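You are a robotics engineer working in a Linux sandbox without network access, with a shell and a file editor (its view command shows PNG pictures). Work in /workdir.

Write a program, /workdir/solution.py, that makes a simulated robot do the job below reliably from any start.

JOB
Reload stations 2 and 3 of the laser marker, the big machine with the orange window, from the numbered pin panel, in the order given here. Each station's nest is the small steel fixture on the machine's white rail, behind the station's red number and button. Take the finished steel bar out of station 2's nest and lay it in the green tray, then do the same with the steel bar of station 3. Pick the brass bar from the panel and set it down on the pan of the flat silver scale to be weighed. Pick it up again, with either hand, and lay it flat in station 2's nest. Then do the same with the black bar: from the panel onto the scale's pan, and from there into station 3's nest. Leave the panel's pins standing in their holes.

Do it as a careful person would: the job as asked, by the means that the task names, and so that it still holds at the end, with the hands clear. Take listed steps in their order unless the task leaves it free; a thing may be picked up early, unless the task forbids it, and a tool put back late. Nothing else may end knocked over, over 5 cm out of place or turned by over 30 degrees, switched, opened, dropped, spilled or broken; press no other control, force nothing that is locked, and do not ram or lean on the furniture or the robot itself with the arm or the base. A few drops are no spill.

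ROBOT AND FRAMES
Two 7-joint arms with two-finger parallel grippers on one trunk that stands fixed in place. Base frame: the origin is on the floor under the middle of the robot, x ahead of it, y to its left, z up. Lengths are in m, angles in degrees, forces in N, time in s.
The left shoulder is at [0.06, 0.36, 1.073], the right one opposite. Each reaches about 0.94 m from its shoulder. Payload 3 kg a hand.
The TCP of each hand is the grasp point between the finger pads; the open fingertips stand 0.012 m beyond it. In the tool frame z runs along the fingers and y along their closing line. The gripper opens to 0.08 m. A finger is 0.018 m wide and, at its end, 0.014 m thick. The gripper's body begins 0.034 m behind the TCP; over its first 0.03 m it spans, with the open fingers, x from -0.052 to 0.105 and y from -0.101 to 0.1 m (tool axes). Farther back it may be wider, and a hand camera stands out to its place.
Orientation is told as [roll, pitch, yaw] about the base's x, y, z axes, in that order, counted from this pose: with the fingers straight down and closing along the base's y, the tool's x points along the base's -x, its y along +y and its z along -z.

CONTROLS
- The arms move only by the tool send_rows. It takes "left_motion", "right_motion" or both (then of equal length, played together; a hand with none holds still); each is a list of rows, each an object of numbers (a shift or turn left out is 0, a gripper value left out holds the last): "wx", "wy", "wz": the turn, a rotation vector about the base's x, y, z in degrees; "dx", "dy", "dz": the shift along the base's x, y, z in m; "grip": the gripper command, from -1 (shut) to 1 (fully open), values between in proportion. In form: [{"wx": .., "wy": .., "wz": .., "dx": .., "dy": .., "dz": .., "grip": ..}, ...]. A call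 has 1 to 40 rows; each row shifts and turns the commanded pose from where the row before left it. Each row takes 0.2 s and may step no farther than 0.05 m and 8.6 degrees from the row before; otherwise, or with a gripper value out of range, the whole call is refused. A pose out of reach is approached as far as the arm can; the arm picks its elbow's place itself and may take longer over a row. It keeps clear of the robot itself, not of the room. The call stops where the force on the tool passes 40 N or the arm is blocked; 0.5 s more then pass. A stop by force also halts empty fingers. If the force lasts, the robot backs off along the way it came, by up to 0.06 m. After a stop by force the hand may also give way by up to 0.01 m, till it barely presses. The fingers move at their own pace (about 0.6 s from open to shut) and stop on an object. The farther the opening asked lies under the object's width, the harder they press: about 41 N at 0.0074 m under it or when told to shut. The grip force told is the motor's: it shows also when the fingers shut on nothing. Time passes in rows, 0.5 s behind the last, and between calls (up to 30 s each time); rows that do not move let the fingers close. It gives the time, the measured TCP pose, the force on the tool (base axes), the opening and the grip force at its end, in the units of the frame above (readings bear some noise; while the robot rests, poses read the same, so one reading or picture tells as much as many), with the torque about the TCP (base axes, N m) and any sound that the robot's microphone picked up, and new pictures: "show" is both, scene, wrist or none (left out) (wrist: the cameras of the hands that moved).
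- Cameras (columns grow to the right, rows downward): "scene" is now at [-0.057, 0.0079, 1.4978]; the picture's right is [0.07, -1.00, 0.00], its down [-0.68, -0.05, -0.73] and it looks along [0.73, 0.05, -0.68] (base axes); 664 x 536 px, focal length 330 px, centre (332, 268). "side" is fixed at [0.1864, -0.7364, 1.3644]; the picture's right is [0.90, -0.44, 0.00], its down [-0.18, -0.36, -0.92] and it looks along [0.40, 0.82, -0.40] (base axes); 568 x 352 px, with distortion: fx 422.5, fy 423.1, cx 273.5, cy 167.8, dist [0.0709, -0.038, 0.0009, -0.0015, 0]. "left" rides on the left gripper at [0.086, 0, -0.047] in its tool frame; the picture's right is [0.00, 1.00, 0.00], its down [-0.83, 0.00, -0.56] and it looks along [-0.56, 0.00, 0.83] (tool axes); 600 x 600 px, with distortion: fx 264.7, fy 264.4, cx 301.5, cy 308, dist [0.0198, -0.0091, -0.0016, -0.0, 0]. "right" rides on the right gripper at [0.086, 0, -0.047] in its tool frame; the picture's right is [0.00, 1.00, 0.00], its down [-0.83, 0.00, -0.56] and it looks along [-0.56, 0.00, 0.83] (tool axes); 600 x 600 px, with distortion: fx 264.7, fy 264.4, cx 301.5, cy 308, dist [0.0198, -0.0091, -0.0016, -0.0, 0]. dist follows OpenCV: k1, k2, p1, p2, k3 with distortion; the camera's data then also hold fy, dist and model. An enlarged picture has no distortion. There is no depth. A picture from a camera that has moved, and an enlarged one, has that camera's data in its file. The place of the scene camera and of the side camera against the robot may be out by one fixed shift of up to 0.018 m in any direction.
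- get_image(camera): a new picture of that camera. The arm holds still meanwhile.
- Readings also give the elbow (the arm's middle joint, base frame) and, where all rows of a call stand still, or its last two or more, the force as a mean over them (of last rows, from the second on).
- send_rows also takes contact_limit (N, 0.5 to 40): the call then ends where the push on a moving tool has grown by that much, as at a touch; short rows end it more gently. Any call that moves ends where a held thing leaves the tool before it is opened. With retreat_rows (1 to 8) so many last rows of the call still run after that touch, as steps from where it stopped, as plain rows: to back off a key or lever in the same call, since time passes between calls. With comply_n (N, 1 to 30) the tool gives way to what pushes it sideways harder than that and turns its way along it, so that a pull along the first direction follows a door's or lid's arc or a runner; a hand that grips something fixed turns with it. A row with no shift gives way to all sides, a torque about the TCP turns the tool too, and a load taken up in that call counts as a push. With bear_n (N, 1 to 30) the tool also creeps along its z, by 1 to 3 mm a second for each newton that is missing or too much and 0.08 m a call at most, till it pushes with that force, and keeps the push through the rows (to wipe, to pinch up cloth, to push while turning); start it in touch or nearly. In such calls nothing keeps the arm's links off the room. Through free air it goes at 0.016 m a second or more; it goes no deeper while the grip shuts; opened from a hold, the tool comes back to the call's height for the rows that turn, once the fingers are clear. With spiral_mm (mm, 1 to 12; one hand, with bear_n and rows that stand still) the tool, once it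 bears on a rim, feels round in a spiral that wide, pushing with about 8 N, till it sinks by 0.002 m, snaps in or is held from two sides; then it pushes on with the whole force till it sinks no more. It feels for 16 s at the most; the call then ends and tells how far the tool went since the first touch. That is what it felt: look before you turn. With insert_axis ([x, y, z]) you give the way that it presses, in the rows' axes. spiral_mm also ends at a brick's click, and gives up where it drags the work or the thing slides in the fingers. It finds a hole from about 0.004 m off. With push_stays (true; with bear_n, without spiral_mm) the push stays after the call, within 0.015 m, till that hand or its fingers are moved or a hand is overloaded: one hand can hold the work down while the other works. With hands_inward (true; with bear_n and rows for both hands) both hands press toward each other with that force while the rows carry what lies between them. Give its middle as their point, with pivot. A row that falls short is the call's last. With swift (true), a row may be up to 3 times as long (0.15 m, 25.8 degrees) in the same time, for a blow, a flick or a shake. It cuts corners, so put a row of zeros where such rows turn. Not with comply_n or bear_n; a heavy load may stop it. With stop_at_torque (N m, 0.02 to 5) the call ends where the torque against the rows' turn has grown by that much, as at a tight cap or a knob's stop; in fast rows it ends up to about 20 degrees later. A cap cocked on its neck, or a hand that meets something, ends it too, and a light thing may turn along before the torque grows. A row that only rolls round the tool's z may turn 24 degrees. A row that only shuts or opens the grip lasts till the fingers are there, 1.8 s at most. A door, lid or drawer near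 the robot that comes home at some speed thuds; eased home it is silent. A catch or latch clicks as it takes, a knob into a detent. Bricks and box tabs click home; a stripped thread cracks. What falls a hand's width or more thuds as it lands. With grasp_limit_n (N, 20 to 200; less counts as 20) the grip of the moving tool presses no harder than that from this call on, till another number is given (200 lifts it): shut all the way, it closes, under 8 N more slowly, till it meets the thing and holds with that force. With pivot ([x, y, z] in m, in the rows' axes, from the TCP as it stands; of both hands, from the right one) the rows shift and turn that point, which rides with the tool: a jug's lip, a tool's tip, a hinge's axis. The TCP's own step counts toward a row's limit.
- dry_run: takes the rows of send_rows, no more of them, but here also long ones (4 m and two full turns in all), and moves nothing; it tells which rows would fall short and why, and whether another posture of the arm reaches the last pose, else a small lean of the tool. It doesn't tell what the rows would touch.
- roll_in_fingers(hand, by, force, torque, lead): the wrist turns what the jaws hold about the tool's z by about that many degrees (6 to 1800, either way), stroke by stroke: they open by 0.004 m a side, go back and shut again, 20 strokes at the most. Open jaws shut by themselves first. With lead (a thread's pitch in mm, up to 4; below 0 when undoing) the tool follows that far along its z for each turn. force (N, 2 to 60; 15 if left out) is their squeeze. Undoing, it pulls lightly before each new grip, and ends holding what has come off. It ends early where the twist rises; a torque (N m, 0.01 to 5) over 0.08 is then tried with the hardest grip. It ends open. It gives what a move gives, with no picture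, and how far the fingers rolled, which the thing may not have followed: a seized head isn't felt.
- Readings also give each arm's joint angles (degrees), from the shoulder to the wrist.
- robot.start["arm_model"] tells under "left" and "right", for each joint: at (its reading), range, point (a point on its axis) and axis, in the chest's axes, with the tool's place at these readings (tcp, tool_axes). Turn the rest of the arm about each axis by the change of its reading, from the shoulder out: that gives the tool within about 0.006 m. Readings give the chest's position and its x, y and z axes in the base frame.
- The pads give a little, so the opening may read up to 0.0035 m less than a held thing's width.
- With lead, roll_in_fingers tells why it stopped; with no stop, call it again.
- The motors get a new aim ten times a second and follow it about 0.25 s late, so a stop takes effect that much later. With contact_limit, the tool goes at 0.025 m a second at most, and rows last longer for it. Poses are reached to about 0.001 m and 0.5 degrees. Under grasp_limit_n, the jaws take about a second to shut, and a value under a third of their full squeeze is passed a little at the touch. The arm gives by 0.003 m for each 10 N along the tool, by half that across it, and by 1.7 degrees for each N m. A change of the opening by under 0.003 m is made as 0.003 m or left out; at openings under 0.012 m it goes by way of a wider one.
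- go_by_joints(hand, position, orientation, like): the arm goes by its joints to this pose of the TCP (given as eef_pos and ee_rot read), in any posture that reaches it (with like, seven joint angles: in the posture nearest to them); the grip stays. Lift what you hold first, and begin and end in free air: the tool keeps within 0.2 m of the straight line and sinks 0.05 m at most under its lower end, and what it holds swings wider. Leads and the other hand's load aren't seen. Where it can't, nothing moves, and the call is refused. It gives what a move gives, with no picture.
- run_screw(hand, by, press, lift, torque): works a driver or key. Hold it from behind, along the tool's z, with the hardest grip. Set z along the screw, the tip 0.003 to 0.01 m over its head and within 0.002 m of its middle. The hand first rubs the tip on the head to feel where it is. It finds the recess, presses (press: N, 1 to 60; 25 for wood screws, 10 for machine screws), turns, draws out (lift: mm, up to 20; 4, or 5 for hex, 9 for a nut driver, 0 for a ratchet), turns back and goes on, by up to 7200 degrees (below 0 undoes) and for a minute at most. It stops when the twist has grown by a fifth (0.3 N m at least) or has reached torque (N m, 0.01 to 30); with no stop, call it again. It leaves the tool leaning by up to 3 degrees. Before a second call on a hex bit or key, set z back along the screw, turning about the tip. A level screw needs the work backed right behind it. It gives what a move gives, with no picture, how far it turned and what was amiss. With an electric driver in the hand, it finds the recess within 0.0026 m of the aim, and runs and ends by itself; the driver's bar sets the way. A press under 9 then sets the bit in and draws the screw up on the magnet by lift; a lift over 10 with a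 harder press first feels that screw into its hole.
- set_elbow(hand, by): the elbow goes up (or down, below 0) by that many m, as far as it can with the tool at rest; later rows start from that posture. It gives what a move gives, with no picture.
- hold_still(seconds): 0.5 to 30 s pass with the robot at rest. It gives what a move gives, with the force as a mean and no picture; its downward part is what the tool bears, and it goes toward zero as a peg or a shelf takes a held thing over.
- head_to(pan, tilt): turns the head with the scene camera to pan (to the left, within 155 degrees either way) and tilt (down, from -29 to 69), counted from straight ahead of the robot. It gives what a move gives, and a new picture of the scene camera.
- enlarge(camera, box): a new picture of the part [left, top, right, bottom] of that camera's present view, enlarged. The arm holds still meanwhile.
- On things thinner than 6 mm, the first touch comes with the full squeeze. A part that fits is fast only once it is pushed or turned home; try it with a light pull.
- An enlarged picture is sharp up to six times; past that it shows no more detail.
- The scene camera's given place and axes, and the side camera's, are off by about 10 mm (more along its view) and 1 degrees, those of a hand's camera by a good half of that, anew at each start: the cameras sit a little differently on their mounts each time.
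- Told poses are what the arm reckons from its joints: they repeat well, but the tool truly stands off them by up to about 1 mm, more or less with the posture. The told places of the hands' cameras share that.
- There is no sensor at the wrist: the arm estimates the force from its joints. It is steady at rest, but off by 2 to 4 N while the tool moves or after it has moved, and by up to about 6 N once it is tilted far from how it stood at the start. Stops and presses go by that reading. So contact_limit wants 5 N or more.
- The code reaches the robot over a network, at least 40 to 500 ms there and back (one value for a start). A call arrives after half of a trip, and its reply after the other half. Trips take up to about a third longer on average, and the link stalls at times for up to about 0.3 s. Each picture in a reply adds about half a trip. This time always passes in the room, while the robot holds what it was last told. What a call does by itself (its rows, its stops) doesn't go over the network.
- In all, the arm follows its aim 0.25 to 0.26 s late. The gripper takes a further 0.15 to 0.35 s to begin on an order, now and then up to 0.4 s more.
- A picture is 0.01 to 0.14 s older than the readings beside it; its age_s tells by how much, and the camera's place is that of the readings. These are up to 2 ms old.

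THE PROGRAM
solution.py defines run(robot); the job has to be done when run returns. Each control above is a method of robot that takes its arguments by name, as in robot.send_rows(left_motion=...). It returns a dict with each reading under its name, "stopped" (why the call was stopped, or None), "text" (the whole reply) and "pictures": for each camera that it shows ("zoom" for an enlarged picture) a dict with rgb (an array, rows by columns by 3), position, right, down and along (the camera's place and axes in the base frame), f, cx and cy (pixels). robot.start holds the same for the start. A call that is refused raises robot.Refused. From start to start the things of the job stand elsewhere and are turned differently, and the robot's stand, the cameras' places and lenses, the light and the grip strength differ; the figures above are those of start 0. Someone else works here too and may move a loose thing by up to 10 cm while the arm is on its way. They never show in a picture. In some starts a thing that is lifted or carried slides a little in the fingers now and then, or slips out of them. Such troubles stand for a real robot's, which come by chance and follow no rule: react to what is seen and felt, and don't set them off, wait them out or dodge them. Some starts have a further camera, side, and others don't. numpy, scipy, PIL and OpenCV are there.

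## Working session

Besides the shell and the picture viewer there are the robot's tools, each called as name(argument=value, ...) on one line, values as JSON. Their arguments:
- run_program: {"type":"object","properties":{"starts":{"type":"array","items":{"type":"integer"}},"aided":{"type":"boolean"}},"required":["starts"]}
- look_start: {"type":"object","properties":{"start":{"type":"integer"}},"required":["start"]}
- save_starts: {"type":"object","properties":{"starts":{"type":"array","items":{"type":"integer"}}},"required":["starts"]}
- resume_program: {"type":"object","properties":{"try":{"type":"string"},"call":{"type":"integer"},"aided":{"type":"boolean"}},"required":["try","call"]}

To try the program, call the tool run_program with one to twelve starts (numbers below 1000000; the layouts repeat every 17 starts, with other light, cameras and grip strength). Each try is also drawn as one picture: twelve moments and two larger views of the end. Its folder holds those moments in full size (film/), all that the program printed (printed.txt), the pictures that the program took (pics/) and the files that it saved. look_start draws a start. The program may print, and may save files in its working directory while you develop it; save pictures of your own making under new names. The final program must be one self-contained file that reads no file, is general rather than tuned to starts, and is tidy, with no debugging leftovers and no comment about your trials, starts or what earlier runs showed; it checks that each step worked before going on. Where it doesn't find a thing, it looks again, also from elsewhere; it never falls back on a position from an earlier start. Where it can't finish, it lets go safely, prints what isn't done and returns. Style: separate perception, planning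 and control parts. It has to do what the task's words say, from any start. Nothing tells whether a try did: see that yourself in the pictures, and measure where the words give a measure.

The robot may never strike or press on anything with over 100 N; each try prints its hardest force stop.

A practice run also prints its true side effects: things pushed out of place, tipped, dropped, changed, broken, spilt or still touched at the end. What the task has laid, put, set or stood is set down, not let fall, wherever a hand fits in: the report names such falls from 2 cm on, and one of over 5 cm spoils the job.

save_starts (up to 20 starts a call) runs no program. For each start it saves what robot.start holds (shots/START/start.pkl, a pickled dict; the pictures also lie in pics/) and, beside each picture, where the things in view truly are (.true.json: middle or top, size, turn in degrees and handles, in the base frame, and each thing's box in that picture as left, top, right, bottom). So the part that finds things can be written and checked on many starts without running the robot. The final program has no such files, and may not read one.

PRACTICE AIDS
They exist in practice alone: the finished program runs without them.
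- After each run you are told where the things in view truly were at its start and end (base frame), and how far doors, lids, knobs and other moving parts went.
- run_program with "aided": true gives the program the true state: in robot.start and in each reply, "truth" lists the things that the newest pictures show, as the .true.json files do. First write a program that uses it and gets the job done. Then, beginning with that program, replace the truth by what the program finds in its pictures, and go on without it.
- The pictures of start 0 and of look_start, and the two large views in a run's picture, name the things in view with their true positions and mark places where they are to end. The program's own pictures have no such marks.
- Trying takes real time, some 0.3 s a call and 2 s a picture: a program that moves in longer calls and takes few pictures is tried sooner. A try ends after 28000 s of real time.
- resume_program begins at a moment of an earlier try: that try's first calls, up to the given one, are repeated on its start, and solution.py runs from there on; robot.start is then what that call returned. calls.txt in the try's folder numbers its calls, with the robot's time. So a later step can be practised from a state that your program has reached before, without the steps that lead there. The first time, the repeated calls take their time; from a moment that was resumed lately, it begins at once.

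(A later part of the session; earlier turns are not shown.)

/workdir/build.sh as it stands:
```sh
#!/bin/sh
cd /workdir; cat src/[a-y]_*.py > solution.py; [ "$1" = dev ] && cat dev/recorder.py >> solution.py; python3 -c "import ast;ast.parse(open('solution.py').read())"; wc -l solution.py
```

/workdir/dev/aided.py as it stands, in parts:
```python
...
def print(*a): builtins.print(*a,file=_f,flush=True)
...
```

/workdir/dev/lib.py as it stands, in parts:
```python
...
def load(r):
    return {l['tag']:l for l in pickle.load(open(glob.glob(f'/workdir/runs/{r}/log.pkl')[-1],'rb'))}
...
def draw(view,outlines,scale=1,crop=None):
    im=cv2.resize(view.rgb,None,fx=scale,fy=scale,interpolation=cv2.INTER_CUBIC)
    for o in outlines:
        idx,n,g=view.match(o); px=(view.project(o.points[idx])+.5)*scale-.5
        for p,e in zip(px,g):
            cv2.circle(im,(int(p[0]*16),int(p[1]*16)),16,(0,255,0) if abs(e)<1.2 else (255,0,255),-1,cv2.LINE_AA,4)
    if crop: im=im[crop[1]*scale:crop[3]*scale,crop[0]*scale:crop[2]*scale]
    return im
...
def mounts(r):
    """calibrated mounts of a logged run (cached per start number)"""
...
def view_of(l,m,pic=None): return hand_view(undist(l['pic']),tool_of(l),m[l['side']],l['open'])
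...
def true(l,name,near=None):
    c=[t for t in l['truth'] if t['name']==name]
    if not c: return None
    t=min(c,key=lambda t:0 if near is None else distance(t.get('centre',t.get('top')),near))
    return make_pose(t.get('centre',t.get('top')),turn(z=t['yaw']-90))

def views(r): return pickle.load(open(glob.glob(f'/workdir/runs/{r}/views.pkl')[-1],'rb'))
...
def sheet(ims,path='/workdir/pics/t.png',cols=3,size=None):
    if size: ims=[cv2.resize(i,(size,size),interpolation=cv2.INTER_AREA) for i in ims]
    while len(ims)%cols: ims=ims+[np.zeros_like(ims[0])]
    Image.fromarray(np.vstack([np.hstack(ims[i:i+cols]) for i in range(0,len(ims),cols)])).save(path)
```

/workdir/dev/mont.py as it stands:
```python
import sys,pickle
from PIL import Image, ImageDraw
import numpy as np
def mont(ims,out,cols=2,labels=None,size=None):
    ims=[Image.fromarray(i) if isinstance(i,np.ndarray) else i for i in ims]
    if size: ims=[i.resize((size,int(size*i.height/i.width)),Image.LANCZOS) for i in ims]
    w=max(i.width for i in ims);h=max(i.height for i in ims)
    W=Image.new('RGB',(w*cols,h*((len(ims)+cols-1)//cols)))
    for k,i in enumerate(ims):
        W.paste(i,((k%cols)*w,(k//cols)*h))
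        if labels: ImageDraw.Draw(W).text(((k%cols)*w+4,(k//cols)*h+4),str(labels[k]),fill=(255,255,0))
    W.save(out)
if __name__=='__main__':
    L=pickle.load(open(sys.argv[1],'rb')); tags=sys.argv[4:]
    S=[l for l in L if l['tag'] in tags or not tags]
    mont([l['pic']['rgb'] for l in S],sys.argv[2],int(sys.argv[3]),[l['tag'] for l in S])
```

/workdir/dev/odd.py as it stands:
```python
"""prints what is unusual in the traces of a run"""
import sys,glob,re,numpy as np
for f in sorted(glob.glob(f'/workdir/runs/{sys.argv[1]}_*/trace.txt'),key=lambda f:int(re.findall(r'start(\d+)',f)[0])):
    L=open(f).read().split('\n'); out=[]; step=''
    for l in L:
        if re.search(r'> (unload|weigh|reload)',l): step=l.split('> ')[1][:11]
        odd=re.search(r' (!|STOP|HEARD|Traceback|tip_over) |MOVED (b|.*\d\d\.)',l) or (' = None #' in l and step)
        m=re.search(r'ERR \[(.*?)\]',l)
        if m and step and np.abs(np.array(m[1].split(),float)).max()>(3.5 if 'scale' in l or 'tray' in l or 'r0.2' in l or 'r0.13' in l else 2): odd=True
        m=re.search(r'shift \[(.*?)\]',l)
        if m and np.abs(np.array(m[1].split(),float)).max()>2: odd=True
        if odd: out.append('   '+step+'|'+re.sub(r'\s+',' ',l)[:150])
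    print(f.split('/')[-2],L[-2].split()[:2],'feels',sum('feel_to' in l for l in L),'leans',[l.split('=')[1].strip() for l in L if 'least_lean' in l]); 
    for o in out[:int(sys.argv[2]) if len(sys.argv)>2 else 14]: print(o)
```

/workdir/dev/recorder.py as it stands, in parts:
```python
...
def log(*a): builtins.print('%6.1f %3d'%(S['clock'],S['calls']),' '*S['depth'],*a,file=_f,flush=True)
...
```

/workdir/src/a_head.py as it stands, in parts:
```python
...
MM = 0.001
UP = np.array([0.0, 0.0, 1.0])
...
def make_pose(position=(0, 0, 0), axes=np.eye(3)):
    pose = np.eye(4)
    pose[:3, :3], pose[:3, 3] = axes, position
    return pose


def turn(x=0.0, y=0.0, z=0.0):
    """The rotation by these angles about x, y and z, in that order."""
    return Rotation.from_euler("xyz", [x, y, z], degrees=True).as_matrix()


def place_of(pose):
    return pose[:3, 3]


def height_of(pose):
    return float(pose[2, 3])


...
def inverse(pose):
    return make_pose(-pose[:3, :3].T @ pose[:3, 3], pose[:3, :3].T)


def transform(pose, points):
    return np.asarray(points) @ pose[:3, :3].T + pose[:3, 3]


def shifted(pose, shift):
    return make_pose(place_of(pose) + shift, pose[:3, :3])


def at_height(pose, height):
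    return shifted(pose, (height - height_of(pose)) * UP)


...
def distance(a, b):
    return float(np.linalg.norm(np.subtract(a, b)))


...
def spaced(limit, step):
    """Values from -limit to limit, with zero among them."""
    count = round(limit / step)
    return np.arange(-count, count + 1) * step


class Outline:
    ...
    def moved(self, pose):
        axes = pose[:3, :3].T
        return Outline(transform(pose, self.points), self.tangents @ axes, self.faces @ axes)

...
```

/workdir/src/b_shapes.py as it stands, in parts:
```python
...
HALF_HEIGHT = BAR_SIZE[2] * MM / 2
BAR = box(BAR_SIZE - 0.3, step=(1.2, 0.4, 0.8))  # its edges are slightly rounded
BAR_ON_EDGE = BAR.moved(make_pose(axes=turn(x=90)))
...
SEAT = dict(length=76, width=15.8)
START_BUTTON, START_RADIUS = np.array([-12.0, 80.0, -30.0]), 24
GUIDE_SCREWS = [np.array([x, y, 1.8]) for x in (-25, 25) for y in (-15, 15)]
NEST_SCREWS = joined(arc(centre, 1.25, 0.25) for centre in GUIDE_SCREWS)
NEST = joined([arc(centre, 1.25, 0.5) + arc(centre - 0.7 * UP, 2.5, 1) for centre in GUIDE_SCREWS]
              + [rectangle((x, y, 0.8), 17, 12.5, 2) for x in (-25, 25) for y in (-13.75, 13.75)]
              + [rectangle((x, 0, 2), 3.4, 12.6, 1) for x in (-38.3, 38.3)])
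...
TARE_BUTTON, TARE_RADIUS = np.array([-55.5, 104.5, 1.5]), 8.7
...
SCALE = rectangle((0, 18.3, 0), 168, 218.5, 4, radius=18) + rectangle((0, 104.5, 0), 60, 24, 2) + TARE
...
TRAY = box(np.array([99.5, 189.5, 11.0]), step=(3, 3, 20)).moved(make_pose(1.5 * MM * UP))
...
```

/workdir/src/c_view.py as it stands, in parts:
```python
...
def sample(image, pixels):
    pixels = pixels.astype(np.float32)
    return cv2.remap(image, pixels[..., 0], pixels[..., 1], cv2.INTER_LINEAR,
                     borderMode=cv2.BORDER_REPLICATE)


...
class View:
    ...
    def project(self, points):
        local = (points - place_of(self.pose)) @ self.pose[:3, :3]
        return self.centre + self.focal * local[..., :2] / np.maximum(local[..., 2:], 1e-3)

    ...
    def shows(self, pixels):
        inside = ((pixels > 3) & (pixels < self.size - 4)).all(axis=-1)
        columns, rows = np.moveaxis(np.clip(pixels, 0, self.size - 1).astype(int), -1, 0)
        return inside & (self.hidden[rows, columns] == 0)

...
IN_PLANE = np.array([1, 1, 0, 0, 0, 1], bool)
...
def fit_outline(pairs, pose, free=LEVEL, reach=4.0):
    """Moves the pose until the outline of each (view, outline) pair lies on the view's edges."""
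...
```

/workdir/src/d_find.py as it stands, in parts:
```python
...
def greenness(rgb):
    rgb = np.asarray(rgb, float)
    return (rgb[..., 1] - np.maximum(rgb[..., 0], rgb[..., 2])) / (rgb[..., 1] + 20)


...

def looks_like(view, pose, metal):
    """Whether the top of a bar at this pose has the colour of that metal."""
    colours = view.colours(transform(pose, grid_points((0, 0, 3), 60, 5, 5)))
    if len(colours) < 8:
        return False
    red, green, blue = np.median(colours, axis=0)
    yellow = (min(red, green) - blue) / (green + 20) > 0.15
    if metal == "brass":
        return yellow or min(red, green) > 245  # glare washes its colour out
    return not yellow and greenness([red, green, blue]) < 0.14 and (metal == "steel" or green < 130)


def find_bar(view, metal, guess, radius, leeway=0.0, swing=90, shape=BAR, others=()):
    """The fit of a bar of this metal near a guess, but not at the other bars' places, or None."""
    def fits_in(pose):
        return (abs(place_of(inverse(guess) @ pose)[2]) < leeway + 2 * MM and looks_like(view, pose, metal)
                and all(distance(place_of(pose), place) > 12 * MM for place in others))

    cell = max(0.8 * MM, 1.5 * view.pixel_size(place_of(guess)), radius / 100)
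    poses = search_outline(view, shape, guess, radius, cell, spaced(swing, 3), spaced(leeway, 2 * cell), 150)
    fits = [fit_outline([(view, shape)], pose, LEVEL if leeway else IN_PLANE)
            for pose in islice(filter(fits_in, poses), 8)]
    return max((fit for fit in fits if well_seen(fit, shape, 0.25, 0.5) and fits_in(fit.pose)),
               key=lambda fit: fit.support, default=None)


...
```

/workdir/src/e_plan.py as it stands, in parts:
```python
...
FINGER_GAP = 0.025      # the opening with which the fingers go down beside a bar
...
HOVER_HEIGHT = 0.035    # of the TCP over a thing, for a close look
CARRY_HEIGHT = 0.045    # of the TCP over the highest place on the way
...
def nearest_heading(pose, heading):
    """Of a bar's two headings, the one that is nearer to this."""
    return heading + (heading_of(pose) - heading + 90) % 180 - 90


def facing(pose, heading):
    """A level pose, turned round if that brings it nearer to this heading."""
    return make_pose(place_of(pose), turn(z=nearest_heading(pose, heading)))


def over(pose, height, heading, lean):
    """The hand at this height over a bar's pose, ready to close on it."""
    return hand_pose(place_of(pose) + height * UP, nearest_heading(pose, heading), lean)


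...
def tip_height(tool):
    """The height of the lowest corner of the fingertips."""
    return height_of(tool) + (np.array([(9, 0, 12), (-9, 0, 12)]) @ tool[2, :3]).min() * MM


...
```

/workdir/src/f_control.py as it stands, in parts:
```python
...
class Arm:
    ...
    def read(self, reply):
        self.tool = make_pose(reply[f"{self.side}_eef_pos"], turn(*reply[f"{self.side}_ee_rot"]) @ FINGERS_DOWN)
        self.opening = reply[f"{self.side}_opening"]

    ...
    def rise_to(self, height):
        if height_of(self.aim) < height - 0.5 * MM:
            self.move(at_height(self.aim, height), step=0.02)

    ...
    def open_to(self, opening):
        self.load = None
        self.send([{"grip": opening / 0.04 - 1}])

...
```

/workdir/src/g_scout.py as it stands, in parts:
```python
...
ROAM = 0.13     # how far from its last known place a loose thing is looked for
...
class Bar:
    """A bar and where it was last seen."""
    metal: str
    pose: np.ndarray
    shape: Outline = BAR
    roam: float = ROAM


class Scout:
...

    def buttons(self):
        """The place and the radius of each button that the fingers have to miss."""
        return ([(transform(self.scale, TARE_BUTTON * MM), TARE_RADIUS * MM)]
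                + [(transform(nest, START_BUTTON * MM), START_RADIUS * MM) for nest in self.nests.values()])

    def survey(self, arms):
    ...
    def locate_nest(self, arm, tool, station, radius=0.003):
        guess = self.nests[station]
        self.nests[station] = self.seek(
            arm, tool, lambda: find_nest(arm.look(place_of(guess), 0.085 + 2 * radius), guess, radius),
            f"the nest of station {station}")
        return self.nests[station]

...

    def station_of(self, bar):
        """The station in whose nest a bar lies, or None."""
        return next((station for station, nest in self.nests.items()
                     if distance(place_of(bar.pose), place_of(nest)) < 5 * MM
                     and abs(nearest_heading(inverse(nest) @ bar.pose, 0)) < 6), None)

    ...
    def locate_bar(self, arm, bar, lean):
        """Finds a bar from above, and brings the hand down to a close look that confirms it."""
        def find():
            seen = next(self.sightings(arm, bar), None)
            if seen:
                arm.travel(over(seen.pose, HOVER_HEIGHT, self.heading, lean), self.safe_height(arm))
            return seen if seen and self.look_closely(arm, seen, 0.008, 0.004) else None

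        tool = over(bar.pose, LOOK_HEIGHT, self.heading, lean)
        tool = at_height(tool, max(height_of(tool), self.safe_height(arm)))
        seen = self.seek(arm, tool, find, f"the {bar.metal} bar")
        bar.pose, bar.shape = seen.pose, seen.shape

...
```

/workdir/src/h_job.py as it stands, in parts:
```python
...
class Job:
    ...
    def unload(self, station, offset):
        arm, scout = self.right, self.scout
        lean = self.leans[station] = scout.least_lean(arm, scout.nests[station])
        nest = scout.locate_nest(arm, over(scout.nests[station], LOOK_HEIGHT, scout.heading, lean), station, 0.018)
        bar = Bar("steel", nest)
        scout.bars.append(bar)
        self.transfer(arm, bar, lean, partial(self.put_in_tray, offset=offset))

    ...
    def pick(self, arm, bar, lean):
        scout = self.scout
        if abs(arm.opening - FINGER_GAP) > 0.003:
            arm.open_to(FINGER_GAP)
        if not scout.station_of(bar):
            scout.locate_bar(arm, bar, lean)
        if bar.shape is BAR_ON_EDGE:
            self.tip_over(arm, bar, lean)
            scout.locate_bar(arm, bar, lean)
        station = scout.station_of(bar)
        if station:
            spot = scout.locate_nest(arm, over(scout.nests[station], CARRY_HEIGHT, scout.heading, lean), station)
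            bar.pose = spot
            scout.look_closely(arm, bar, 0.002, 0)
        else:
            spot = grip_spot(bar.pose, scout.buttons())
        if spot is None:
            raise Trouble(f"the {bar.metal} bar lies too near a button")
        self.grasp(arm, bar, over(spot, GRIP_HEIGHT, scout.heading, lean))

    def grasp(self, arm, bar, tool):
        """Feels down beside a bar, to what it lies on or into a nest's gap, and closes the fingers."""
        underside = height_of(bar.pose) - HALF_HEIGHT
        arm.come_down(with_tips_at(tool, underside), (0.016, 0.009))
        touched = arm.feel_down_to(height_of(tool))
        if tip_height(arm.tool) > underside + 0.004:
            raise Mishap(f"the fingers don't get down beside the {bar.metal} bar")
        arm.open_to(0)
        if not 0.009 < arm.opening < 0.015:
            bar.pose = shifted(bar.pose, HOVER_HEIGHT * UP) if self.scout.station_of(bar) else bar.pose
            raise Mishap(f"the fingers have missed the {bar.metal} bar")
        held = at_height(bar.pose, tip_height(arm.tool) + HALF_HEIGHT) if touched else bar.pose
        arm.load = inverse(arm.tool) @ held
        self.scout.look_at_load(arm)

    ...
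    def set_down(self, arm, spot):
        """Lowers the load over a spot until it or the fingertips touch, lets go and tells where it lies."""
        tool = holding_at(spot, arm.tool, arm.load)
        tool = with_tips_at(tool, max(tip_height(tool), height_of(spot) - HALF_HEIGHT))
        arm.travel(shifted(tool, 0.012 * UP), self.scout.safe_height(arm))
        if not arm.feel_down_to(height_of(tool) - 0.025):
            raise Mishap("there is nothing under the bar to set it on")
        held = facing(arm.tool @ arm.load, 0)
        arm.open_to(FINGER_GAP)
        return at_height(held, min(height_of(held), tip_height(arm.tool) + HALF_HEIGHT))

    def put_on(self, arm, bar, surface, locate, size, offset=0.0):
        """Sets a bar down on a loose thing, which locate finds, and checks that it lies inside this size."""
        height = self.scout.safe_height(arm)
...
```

```bash
cd /workdir && python3 - <<'EOF'
p='/workdir/src/h_job.py'; s=open(p).read()
s=s.replace('bar = Bar("steel", nest)','bar = Bar("steel", nest, station=station)')
s=s.replace('''        if not scout.station_of(bar):
''','''        if not bar.station:
''')
s=s.replace('''        station = scout.station_of(bar)
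        if station:
            spot = scout.locate_nest(arm, over(scout.nests[station], CARRY_HEIGHT, scout.heading, lean), station)
            bar.pose = spot
''','''        if bar.station:
            tool = over(scout.nests[bar.station], CARRY_HEIGHT, scout.heading, lean)
            bar.pose = spot = scout.locate_nest(arm, tool, bar.station)
''')
s=s.replace('''        arm.open_to(0)
        if not 0.009 < arm.opening < 0.015:
            bar.pose = shifted(bar.pose, HOVER_HEIGHT * UP) if self.scout.station_of(bar) else bar.pose
''','''        arm.open_to(0)
        bar.station = None
        if not 0.009 < arm.opening < 0.015:
''')
s=s.replace('''        arm.open_to(FINGER_GAP)
        bar.pose = nest =''','''        arm.open_to(FINGER_GAP)
        bar.station = station
        bar.pose = nest =''')
open(p,'w').write(s)
p='/workdir/src/g_scout.py'; s=open(p).read()
s=s.replace('''    roam: float = ROAM
''','''    roam: float = ROAM
    station: int = None     # in whose nest it lies
''')
s=s.replace('''    def station_of(self, bar):
        """The station in whose nest a bar lies, or None."""
        return next((station for station, nest in self.nests.items()
                     if distance(place_of(bar.pose), place_of(nest)) < 5 * MM
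                     and abs(nearest_heading(inverse(nest) @ bar.pose, 0)) < 6), None)''','''    def station_at(self, pose):
        """The station in whose nest a bar at this pose lies, or None."""
        return next((station for station, nest in self.nests.items()
                     if distance(place_of(pose), place_of(nest)) < 5 * MM
                     and abs(nearest_heading(inverse(nest) @ pose, 0)) < 6), None)''')
s=s.replace("bar.pose, bar.shape = seen.pose, seen.shape","bar.pose, bar.shape, bar.station = seen.pose, seen.shape, self.station_at(seen.pose)")
open(p,'w').write(s)
EOF
./build.sh dev
```

```text
1322 solution.py
```

run_program(starts=[3,1], aided=true)

```text
start 3: the program ran to its end; ended at 248 s after 215 calls; force stops 0; side effects: none; picture: runs/011_start3/film.png
truly, at the start (base frame, m): steel bar middle [0.858, -0.16, 0.921], turned 135.0 degrees; done tray top [0.36, 0.121, 0.879], turned 135.0 degrees; steel bar middle [0.681, -0.337, 0.921], turned 135.0 degrees; brass bar middle [0.722, 0.388, 0.965], turned 135.0 degrees; parts scale pan top [0.539, 0.19, 0.894], turned -135.0 degrees; station two nest top [0.858, -0.16, 0.918], turned 135.0 degrees; black aluminium bar middle [0.672, 0.439, 0.965], turned 135.0 degrees; station three nest top [0.681, -0.337, 0.918], turned 135.0 degrees; locating pin middle [0.646, 0.428, 0.963], turned 135.0 degrees; locating pin middle [0.661, 0.413, 0.963], turned 135.0 degrees; locating pin middle [0.696, 0.378, 0.963], turned 135.0 degrees; locating pin middle [0.683, 0.465, 0.963], turned 135.0 degrees; locating pin middle [0.698, 0.45, 0.963], turned 135.0 degrees; locating pin middle [0.711, 0.362, 0.963], turned 135.0 degrees; locating pin middle [0.733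, 0.414, 0.963], turned 135.0 degrees; locating pin middle [0.748, 0.399, 0.963], turned 135.0 degrees
truly, at the end (base frame, m): steel bar middle [0.337, 0.146, 0.882], turned 136.0 degrees; done tray top [0.361, 0.12, 0.879], turned 135.0 degrees; steel bar middle [0.386, 0.095, 0.882], turned 130.0 degrees; brass bar middle [0.858, -0.16, 0.921], turned 135.0 degrees; parts scale pan top [0.542, 0.187, 0.894], turned -135.0 degrees; station two nest top [0.858, -0.16, 0.918], turned 135.0 degrees; black aluminium bar middle [0.681, -0.337, 0.921], turned 135.0 degrees; station three nest top [0.681, -0.337, 0.918], turned 135.0 degrees; station three button flap middle [0.613, -0.282, 0.893], turned to -0.0 degrees (shut 0.0, open 115.0); station three start button middle [0.618, -0.287, 0.891], slid to -0.0 (shut 0.0, open 0.004); locating pin middle [0.646, 0.428, 0.963], turned 135.0 degrees; locating pin middle [0.661, 0.413, 0.963], turned 135.0 degrees; station four button flap middle [0.436, -0.459, 0.893], turned to -0.0 degrees (shut 0.0, open 115.0); station four start button middle [0.441, -0.464, 0.891], slid to -0.0 (shut 0.0, open 0.004); locating pin middle [0.683, 0.465, 0.963], turned 135.0 degrees; station three upper jaw middle [0.732, -0.388, 0.931], slid to -0.0 (shut 0.0, open 0.004)
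truly, parts that move: parts scale tare button slides from 0 (shut) to 2 (open) mm: -0 at the start, -0 to -0 on the way, -0 at the end; station three upper jaw slides from 0 (shut) to 4 (open) mm: -0 at the start, -0 to -0 on the way, -0 at the end; station three button flap turns from 0 (shut) to 115 (open) degrees: -0 at the start, -0 to -0 on the way, -0 at the end; station three start button slides from 0 (shut) to 4 (open) mm: -0 at the start, -0 to -0 on the way, -0 at the end; station four button flap turns from 0 (shut) to 115 (open) degrees: -0 at the start, -0 to -0 on the way, -0 at the end; station four start button slides from 0 (shut) to 4 (open) mm: -0 at the start, -0 to -0 on the way, -0 at the end; station two upper jaw slides from 0 (shut) to 4 (open) mm: -0 at the start, -0 to -0 on the way, -0 at the end; station two lower jaw slides from 0 (shut) to 4 (open) mm: -0 at the start, -0 to -0 on the way, -0 at the end

start 1: the program ran to its end; ended at 325 s after 257 calls; force stops 0; side effects: none; picture: runs/011_start1/film.png
truly, at the start (base frame, m): steel bar middle [0.858, -0.231, 0.921], turned 135.0 degrees; done tray top [0.364, 0.046, 0.879], turned 135.0 degrees; steel bar middle [0.681, -0.408, 0.921], turned 135.0 degrees; brass bar middle [0.722, 0.318, 0.965], turned 135.0 degrees; parts scale pan top [0.543, 0.115, 0.894], turned -135.0 degrees; station two nest top [0.858, -0.231, 0.918], turned 135.0 degrees; black aluminium bar middle [0.672, 0.368, 0.965], turned 135.0 degrees; station three nest top [0.681, -0.408, 0.918], turned 135.0 degrees; locating pin middle [0.661, 0.342, 0.963], turned 135.0 degrees; locating pin middle [0.696, 0.307, 0.963], turned 135.0 degrees; locating pin middle [0.646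, 0.357, 0.963], turned 135.0 degrees; locating pin middle [0.711, 0.292, 0.963], turned 135.0 degrees; locating pin middle [0.747, 0.256, 0.963], turned 135.0 degrees; locating pin middle [0.698, 0.379, 0.963], turned 135.0 degrees; locating pin middle [0.733, 0.344, 0.963], turned 135.0 degrees; locating pin middle [0.683, 0.394, 0.963], turned 135.0 degrees
truly, at the end (base frame, m): steel bar middle [0.338, 0.075, 0.882], turned -48.0 degrees; done tray top [0.362, 0.049, 0.879], turned 135.0 degrees; steel bar middle [0.387, 0.024, 0.882], turned 135.0 degrees; brass bar middle [0.858, -0.231, 0.921], turned 135.0 degrees; parts scale pan top [0.545, 0.113, 0.894], turned -135.0 degrees; station two nest top [0.858, -0.231, 0.918], turned 135.0 degrees; black aluminium bar middle [0.682, -0.408, 0.921], turned 135.0 degrees; station three nest top [0.681, -0.408, 0.918], turned 135.0 degrees; station three button flap middle [0.613, -0.353, 0.893], turned to -0.0 degrees (shut 0.0, open 115.0); station three start button middle [0.618, -0.358, 0.891], slid to -0.0 (shut 0.0, open 0.004); locating pin middle [0.646, 0.357, 0.963], turned 135.0 degrees; locating pin middle [0.661, 0.342, 0.963], turned 135.0 degrees; locating pin middle [0.683, 0.394, 0.963], turned 135.0 degrees; locating pin middle [0.698, 0.379, 0.963], turned 135.0 degrees; station three upper jaw middle [0.732, -0.459, 0.931], slid to -0.0 (shut 0.0, open 0.004); station four button flap middle [0.436, -0.529, 0.893], turned to -0.0 degrees (shut 0.0, open 115.0)
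truly, parts that move: station three button flap turns from 0 (shut) to 115 (open) degrees: -0 at the start, -0 to -0 on the way, -0 at the end; station three start button slides from 0 (shut) to 4 (open) mm: -0 at the start, -0 to -0 on the way, -0 at the end; station two button flap turns from 0 (shut) to 115 (open) degrees: -0 at the start, -0 to -0 on the way, -0 at the end; station three upper jaw slides from 0 (shut) to 4 (open) mm: -0 at the start, -0 to -0 on the way, -0 at the end; station four button flap turns from 0 (shut) to 115 (open) degrees: -0 at the start, -0 to -0 on the way, -0 at the end; station two upper jaw slides from 0 (shut) to 4 (open) mm: -0 at the start, -0 to 3.5 on the way, -0 at the end; station two lower jaw slides from 0 (shut) to 4 (open) mm: -0 at the start, -0 to 3.5 on the way, -0 at the end; station two start button slides from 0 (shut) to 4 (open) mm: -0 at the start, -0 to -0 on the way, -0 at the end
```

```bash
cd /workdir; python3 dev/odd.py 011 30; grep MOVED runs/011_start3/trace.txt; sed -n 1,45p runs/011_start1/trace.txt | cut -c1-150
```

```text
011_start1 ['325.1', '257'] feels 15 leans ['16', '0', '0', '0']
   unload 2 0.| 49.9 60 STOP stopped in row 1 (right hand): the held thing left the tool; the commanded pose 
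   unload 2 0.| 49.9 60 ! put_in_tray Slipped('the bar slipped out of the fingers')
   unload 2 0.| 52.6 64 - find_bar = (864.9 -243.0 922.3 h45.0) s0.81 n291 #32 r0.13 l0.029 ERR [ -2.9 -12.7 1.3] 0.0 tilt 180 cpu13
   unload 2 0.| 68.1 67 - find_bar = (870.0 -239.7 917.2 h44.9) s0.72 n226 #33 r0.008 l0.004 ERR [ 3.1 -13.9 -3.8] -0.1 tilt 180 
   unload 2 0.| 72.9 70 ! pick Mishap("the fingers don't get down beside the steel bar")
   unload 2 0.| 75.2 74 - find_bar = (866.9 -241.0 917.2 h44.9) s0.76 n226 #34 r0.13 l0.000 ERR [ -0.1 -12.6 -3.8] -0.1 tilt 180 
   unload 2 0.| 78.5 77 - find_bar = (869.4 -240.5 918.5 h44.8) s0.77 n226 #35 r0.008 l0.004 ERR [ 2. -14.1 -2.5] -0.2 tilt 180 
   unload 2 0.| 83.0 80 ! pick Mishap("the fingers don't get down beside the steel bar")
   unload 2 0.| 115.6 105 MOVED done tray [0.7 2.1 0. ] 135.0
   reload 2| 206.8 171 MOVED brass bar [27.6 54.4 0. ] 136.0
   reload 2| 206.8 172 - find_bar = None #58 r0.008 l0.004 
011_start3 ['247.5', '215'] feels 12 leans ['16', '0', '0', '0']
   weigh brass| 122.4 116 MOVED parts scale pan [-0.7 -2.1 0. ] -135.0
   reload 2| 137.6 128 MOVED brass bar [ 2.1 29. 0. ] 136.0
   reload 2| 139.6 129 MOVED brass bar [ 4.2 66.5 -1. ] 137.0
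   reload 2| 139.6 130 - find_bar = None #46 r0.008 l0.004 
   reload 2| 152.7 142 - find_held_bar = (478.5 262.8 895.4 h46.8) #49 ERR [ 2.3 0.2 -0.6] -0.2 tilt 0 shift [ 0.9 0.1 -2. ] 
   weigh black| 202.0 179 MOVED parts scale pan [ 0.7 -2.1 0. ] -135.0
 122.4 116    MOVED parts scale pan [-0.7 -2.1  0. ] -135.0
 137.6 128    MOVED brass bar [ 2.1 29.   0. ] 136.0
 139.6 129    MOVED brass bar [ 4.2 66.5 -1. ] 137.0
 202.0 179    MOVED parts scale pan [ 0.7 -2.1  0. ] -135.0
   0.0   0  > survey 
  13.4  20   - find_tray  = (360.9 43.9 875.7 h45.1) #0 ERR [-3.7  0.7 -3.3] 0.1 tilt None cpu4
  13.4  20   - find_scale  = (542.7 116.2 897.0 h44.6) #0 ERR [0.6 1.1 3. ] -0.4 tilt None cpu6
  31.4  40  > unload 2 0.035
  31.4  45   - least_lean right (857.6 -231.6 921.4 h44.8) = 16  
  36.0  48   - find_nest  = (858.1 -230.7 920.6 h45.0) #28 ERR [ 0.3  0.1 -0.4] -0.0 tilt None 
  36.0  48   > pick right steel(858.1 -230.7 920.6 h45.0) 16
  37.8  51    - find_nest  = (858.1 -230.7 920.6 h45.0) #29 ERR [ 0.3  0.1 -0.4] 0.0 tilt None 
  37.8  52    - find_bar  = (858.2 -231.0 920.6 h45.3) s0.86 n226 #30 r0.002 l0.000 ERR [ 0.2 -0.1 -0.4] 0.3 tilt 0 
  41.9  54    - come_down  = None miss [0.7 0.  0.7] 0.24 goal (858.1 -230.7 931.7 h-135.0) 
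  46.2  55    - feel_to  = False (858.4 -230.4 925.2 h-135.1) tips 911.2 
  47.5  57    - find_held_bar  = (857.4 -231.6 921.0 h45.3) #31 ERR [-0.8 -0.1  0. ] 0.3 tilt 0 shift [-1.   0.1  0.4] 
  47.5  57   > put_in_tray right steel(858.2 -231.0 920.6 h45.3)
  49.9  60    STOP stopped in row 1 (right hand): the held thing left the tool; the commanded pose 
  49.9  60   ! put_in_tray Slipped('the bar slipped out of the fingers')
  49.9  60   > pick right steel(853.6 -228.4 963.7 h45.4) 16
  52.6  64    - find_bar  = (864.9 -243.0 922.3 h45.0) s0.81 n291 #32 r0.13 l0.029 ERR [ -2.9 -12.7   1.3] 0.0 tilt 180 cpu13
  68.1  67    - find_bar  = (870.0 -239.7 917.2 h44.9) s0.72 n226 #33 r0.008 l0.004 ERR [  3.1 -13.9  -3.8] -0.1 tilt 180 
  70.9  69    - come_down  = None miss [-0.2  0.2  3.6] 0.29 goal (870.0 -239.7 928.2 h-135.1) 
  72.9  70    - feel_to  = True (869.9 -239.8 942.7 h-135.3) tips 928.7 
  72.9  70   ! pick Mishap("the fingers don't get down beside the steel bar")
  72.9  70   > pick right steel(870.0 -239.7 917.2 h44.9) 16
  75.2  74    - find_bar  = (866.9 -241.0 917.2 h44.9) s0.76 n226 #34 r0.13 l0.000 ERR [ -0.1 -12.6  -3.8] -0.1 tilt 180 
  78.5  77    - find_bar  = (869.4 -240.5 918.5 h44.8) s0.77 n226 #35 r0.008 l0.004 ERR [  2.  -14.1  -2.5] -0.2 tilt 180 
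  81.0  79    - come_down  = None miss [-0.3 -0.4  3.4] 0.22 goal (869.4 -240.5 929.5 h-135.2) 
  83.0  80    - feel_to  = True (869.3 -240.9 942.9 h-135.2) tips 928.9 
  83.0  80   ! pick Mishap("the fingers don't get down beside the steel bar")
  83.0  80   > pick right steel(869.4 -240.5 918.5 h44.8) 16
  85.3  84    - find_bar  = (859.6 -229.6 918.5 h45.1) s0.68 n291 #36 r0.13 l0.000 ERR [ 2.9  0.6 -2.5] 0.1 tilt 180 
  88.5  87    - find_bar  = (858.9 -231.3 920.6 h44.4) s0.87 n226 #37 r0.008 l0.004 ERR [ 1.1 -0.1 -0.4] -0.6 tilt 180 
  90.9  91    - find_nest  = (858.3 -230.7 921.1 h45.0) #38 ERR [ 0.5 -0.   0.1] -0.0 tilt None 
  90.9  92    - find_bar  = (858.2 -232.1 921.1 h44.6) s0.85 n226 #39 r0.002 l0.000 ERR [ 0.1 -0.2  0.1] -0.4 tilt 180 
  94.1  94    - come_down  = None miss [0.3 0.4 0. ] 0.30 goal (858.3 -230.7 932.1 h-135.0) 
  98.4  95    - feel_to  = False (858.2 -230.7 925.5 h-135.0) tips 911.5 
  99.6  97    - find_held_bar  = (857.9 -231.4 921.0 h45.8) #40 ERR [ 0.4 -1.   0. ] 0.8 tilt 180 shift [ 0.3  0.7 -0. ] 
  99.6  97   > put_in_tray right steel(858.2 -232.1 921.1 h44.6)
 105.7 101    - find_tray  = (365.1 46.4 878.1 h44.9) #41 ERR [ 1.1 -0.5 -0.9] -0.1 tilt None 
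 114.3 104    - feel_to  = True (340.6 73.0 893.7 h-135.7) tips 879.7 
 115.6 105    MOVED done tray [0.7 2.1 0. ] 135.0
 116.7 107    - find_bar  = (338.0 74.0 881.6 h42.2) s0.77 n291 #42 r0.008 l0.004 ERR [-0.  -0.  -0.4] 0.2 tilt 180 
 118.4 110    - find_tray  = (363.0 49.1 878.5 h45.0) #43 ERR [ 0.8  0.8 -0.5] -0.0 tilt None 
 118.4 110  > unload 3 -0.035
 118.4 111   - least_lean right (680.2 -407.8 921.4 h44.8) = 0  
 123.7 114   - find_nest  = (681.2 -407.7 921.9 h45.2) #44 ERR [0.4 0.1 0.9] 0.2 tilt None 
 123.7 114   > pick right steel(681.2 -407.7 921.9 h45.2) 0
```

```bash
cd /workdir && cat > dev/sf.py <<'EOF'
"""draws the recorded results of finder calls on the given views"""
import sys; from lib import *
r=sys.argv[1]; L=views(r); C=pickle.load(open(f'/workdir/runs/{r}/finds.pkl','rb')); ims=[]
for n in map(int,sys.argv[2:]):
    v=vw(L[n]); O=[{'find_nest':NEST,'find_tray':TRAY,'find_scale':SCALE}.get(c[0],BAR_ON_EDGE if c[3].get('shape')=='EDGE' else BAR).moved(c[4]) for c in C if c[1]==n and c[4] is not None]
    im=draw(v,O); cv2.putText(im,str(n),(5,25),0,0.9,(255,0,0),2); ims.append(im)
sheet(ims,cols=min(3,len(ims)),size=600 if len(ims)<=3 else 480)
EOF
python3 dev/sf.py 011_start1 32 33 37; sed -n 56,64p runs/011_start1/calls.txt | cut -c1-250
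```

```text
56 47.5 s send_rows
57 47.6 s enlarge
58 48.0 s dry_run
59 49.3 s send_rows
60 49.9 s send_rows
61 51.2 s send_rows
62 51.4 s dry_run
63 52.6 s send_rows
64 52.8 s enlarge
```

View /workdir/pics/t.png

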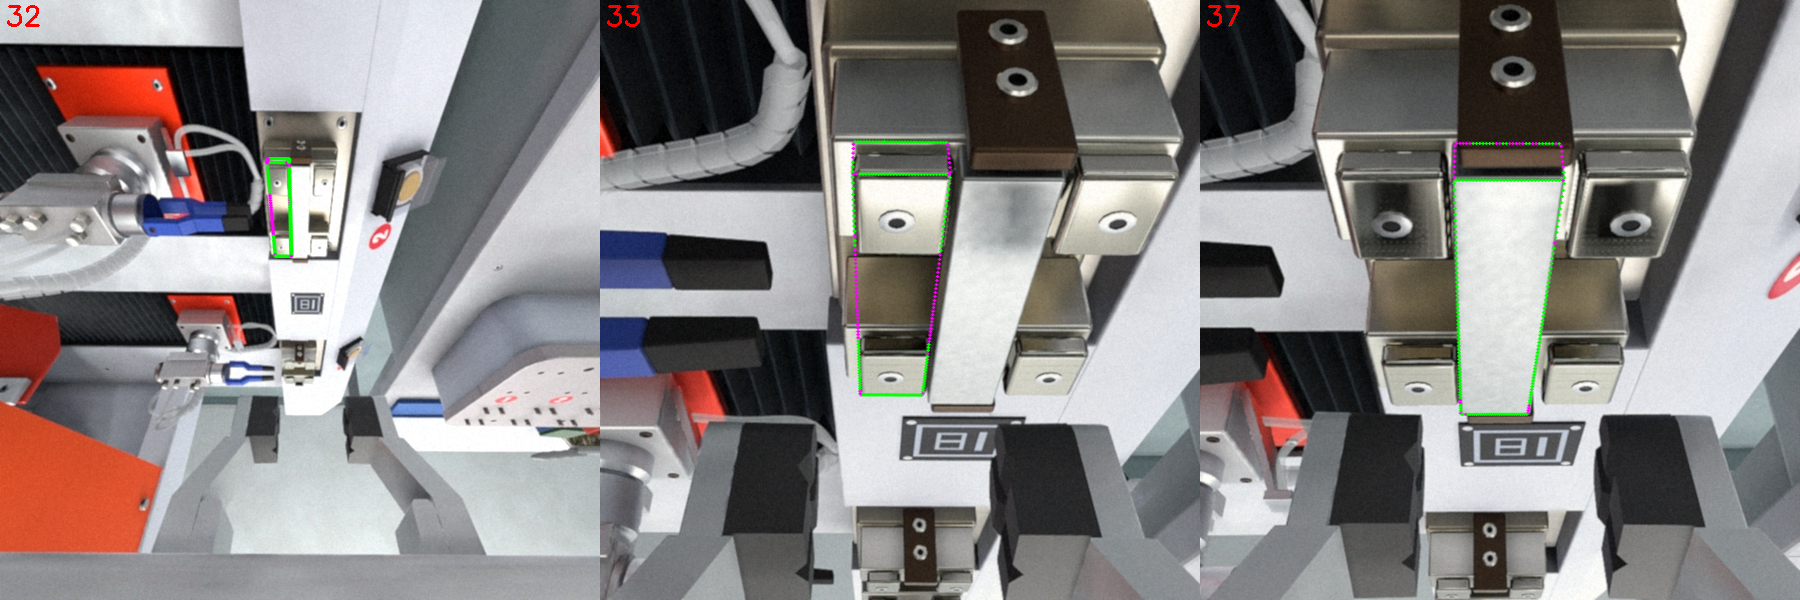

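```bash
cd /workdir && cat > dev/t8.py <<'EOF'
from lib import *
for r in ['007_start1','008_start1','008_start8','008_start15','008_start0','007_start8','007_start15']:
    Ls=pickle.load(open(f'runs/{r}/log.pkl','rb')); o=[]
    for l in Ls:
        if l['tag'][:3] in('s2_','s3_') and l['open']<.02:
            T=true(l,'steel bar',l['p'])
            if T is not None: o.append('%s %s'%(l['tag'],((place_of(T)-l['p'])@M*1e3).round(1)))
    print(r,' | '.join(o))
EOF
python3 dev/t8.py | cut -c1-900
cat > dev/t9.py <<'EOF'
from lib import *
def rough(view,pose):
    g=np.array([[(x,y,3) for x in np.arange(-31,31.1,.5)] for y in (-3,0,3)])*MM
    px=view.project(transform(pose,g)); ok=view.shows(px)
    c=sample(view.rgb.astype(np.float32),px).mean(axis=2)
    j=np.abs(2*c[:,4:-4]-c[:,8:]-c[:,:-8])*(ok[:,8:]&ok[:,:-8]&ok[:,4:-4])
    return j.max(), np.sqrt((j**2).mean())
R={}
def add(k,v,p,tag):
    R.setdefault(k,[]).append((*rough(v,p),tag))
for r in sorted(glob.glob('runs/007_*')):
    Ls=pickle.load(open(r+'/log.pkl','rb')); m=mounts(r)
    for l in Ls:
        t=l['tag']
        if t[:3] not in('bra','bla','s2_','s3_') or l['open']<.02: continue
        v=view_of(l,m); k=t.split('_')[-1]
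        for T in l['truth']:
            if ' bar' in T['name'] and T.get('tilt',0) in(0,1,180) and distance(T['centre'],l['p'])<.16:
                f=fit_outline([(v,BAR)],make_pose(T['centre'],turn(z=T['yaw']-90)),IN_PLANE)
                if f.seen>150: add(T['name'][:5]+('far' if k=='far' else 'near'),v,f.pose,r+t)
            if 'nest' in T['name'] and distance(T['top'],l['p'])<.13:
                N=make_pose(np.add(T['top'],[0,0,.003]),turn(z=45))
                for y in(-.01375,.01375): add('guide'+('far' if k=='far' else 'near'),v,N@make_pose((0,y,-.002)),r+t)
                if not any(' bar' in B['name'] and distance(B['centre'],T['top'])<.05 for B in l['truth']): add('empty',v,N,r+t)
for k,a in sorted(R.items()):
    A=np.array([x[:2] for x in a]); print(k.ljust(10),len(a),np.percentile(A[:,0],[0,5,50,95,100]).round(0),np.percentile(A[:,1],[0,5,50,95,100]).round(1),a[A[:,1].argmax()][2])
EOF
python3 dev/t9.py
```

```text
007_start1 s2_pick0_held [  0.4  -0.4 -11.5] | s2_put0_far [ -0.   -0.7 -10.8] | s2_put0_hover [  1.3  -0.8 -11.2] | s3_pick0_held [ 0.4 -0.3 -8.3] | s3_pick1_held [-0.1  0.2 -9.1] | s3_pick2_held [  0.4  -0.4 -10.8] | s3_put2_far [  0.7   0.6 -10.2] | s3_put2_hover [ -0.1  -0.4 -10.4]
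008_start1 
008_start8 
008_start15 
008_start0 
007_start8 s2_pick0_held [  0.1  -0.8 -11.1] | s2_put0_far [  0.1  -0.6 -11.2] | s2_put0_hover [  0.8  -0.2 -11.8] | s3_pick0_held [ 0.4 -0.2 -7.2] | s3_put0_far [ 0.7  0.4 -7.7] | s3_put0_hover [ 0.6 -0.2 -7.5]
007_start15 s2_pick0_held [ -0.1   0.4 -11.4] | s2_pick1_held [  0.4  -3.6 -22.7] | s2_put1_far [ 152.9 -405.5  -95.4] | s2_put1_hover [ 148.4 -404.7    0.7]
blackfar   32 [ 6.  6.  9. 13. 15.] [1.9 2.1 3.1 4.6 5.4] runs/007_start1blaR_pick0_far
blacknear  58 [ 6.  7. 10. 17. 19.] [2.2 2.4 3.5 5.2 5.4] runs/007_start1blaR_put0_after
brassfar   18 [ 6.  8. 11. 17. 18.] [1.8 2.  3.4 4.5 4.8] runs/007_start1braR_pick0_far
brassnear  53 [16. 17. 21. 31. 39.] [4.7 5.2 7.2 8.  9. ] runs/007_start2braR_pick0_farz
guidefar   42 [121. 139. 228. 333. 343.] [35.6 38.4 51.8 71.9 76.1] runs/007_start7s3_pick0_far
guidenear  120 [148. 202. 294. 395. 419.] [ 27.4  56.3  72.2  96.  108.6] runs/007_start5blaR_put0_after
steelfar   21 [ 3.  4. 11. 17. 25.] [0.8 1.  3.1 5.6 5.8] runs/007_start1s3_pick0_far
steelnear  62 [  4.  14.  24.  33. 149.] [ 1.1  3.3  6.2  9.  33.6] runs/007_start1s3_lostscene0
```

```bash
cd /workdir && python3 - <<'EOF'
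p='/workdir/src/d_find.py'; s=open(p).read()
a=s.index('def looks_like'); b=s.index('def find_bar')
s=s[:a]+'''def looks_like(view, pose, metal):
    """Whether the top of a bar at this pose is plain, and has the colour of that metal."""
    points = np.array([[(x, y, 3) for x in spaced(31, 0.5)] for y in (-3, 0, 3)]) * MM
    pixels = view.project(transform(pose, points))
    colours, shown = sample(view.rgb, pixels).astype(float), view.shows(pixels)
    grey = np.where(shown, colours.mean(axis=2), np.nan)
    bends = 2 * grey[:, 4:-4] - grey[:, 8:] - grey[:, :-8]
    if np.isfinite(bends).mean() < 0.3 or np.nanmean(bends ** 2) > 17 ** 2:
        return False
    red, green, blue = np.median(colours[shown], axis=0)
    yellow = (min(red, green) - blue) / (green + 20) > 0.15
    if metal == "brass":
        return yellow or min(red, green) > 245  # glare washes its colour out
    return not yellow and greenness([red, green, blue]) < 0.14 and (metal == "steel" or green < 130)


'''+s[b:]
open(p,'w').write(s)
p='/workdir/src/b_shapes.py'; s=open(p).read()
s=s.replace('''START_BUTTON, START_RADIUS = np.array([-12.0, 80.0, -30.0]), 24
''','''NEST_CONTROLS = [((-12, 80, 0), 24), ((0, -50, 0), 15), ((0, -70, 0), 15)]  # start button and jaws: place, radius
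''')
open(p,'w').write(s)
p='/workdir/src/g_scout.py'; s=open(p).read()
s=s.replace('''    def buttons(self):
        """The place and the radius of each button that the fingers have to miss."""
        return ([(transform(self.scale, TARE_BUTTON * MM), TARE_RADIUS * MM)]
                + [(transform(nest, START_BUTTON * MM), START_RADIUS * MM) for nest in self.nests.values()])
''','''    def controls(self):
        """The place and the radius of each control that the fingers have to miss."""
        controls = [(nest, *control) for nest in self.nests.values() for control in NEST_CONTROLS]
        return [(transform(pose, np.multiply(place, MM)), radius * MM)
                for pose, place, radius in controls + [(self.scale, TARE_BUTTON, TARE_RADIUS)]]
''')
open(p,'w').write(s)
p='/workdir/src/e_plan.py'; s=open(p).read()
s=s.replace("buttons","controls")
open(p,'w').write(s)
p='/workdir/src/h_job.py'; s=open(p).read()
s=s.replace(".buttons()",".controls()").replace("near a button","near a control")
s=s.replace('''        held = facing(arm.tool @ arm.load, 0)
        arm.open_to(FINGER_GAP)
        return at_height(held, min(height_of(held), tip_height(arm.tool) + HALF_HEIGHT))
''','''        held = facing(arm.tool @ arm.load, 0)
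        lying = at_height(held, min(height_of(held), tip_height(arm.tool) + HALF_HEIGHT))
        arm.rise_to(height_of(arm.tool) + MM)  # so that the opening fingers don't drag the surface along
        arm.open_to(FINGER_GAP)
        return lying
''')
open(p,'w').write(s)
EOF
./build.sh dev
```

```text
1329 solution.py
```

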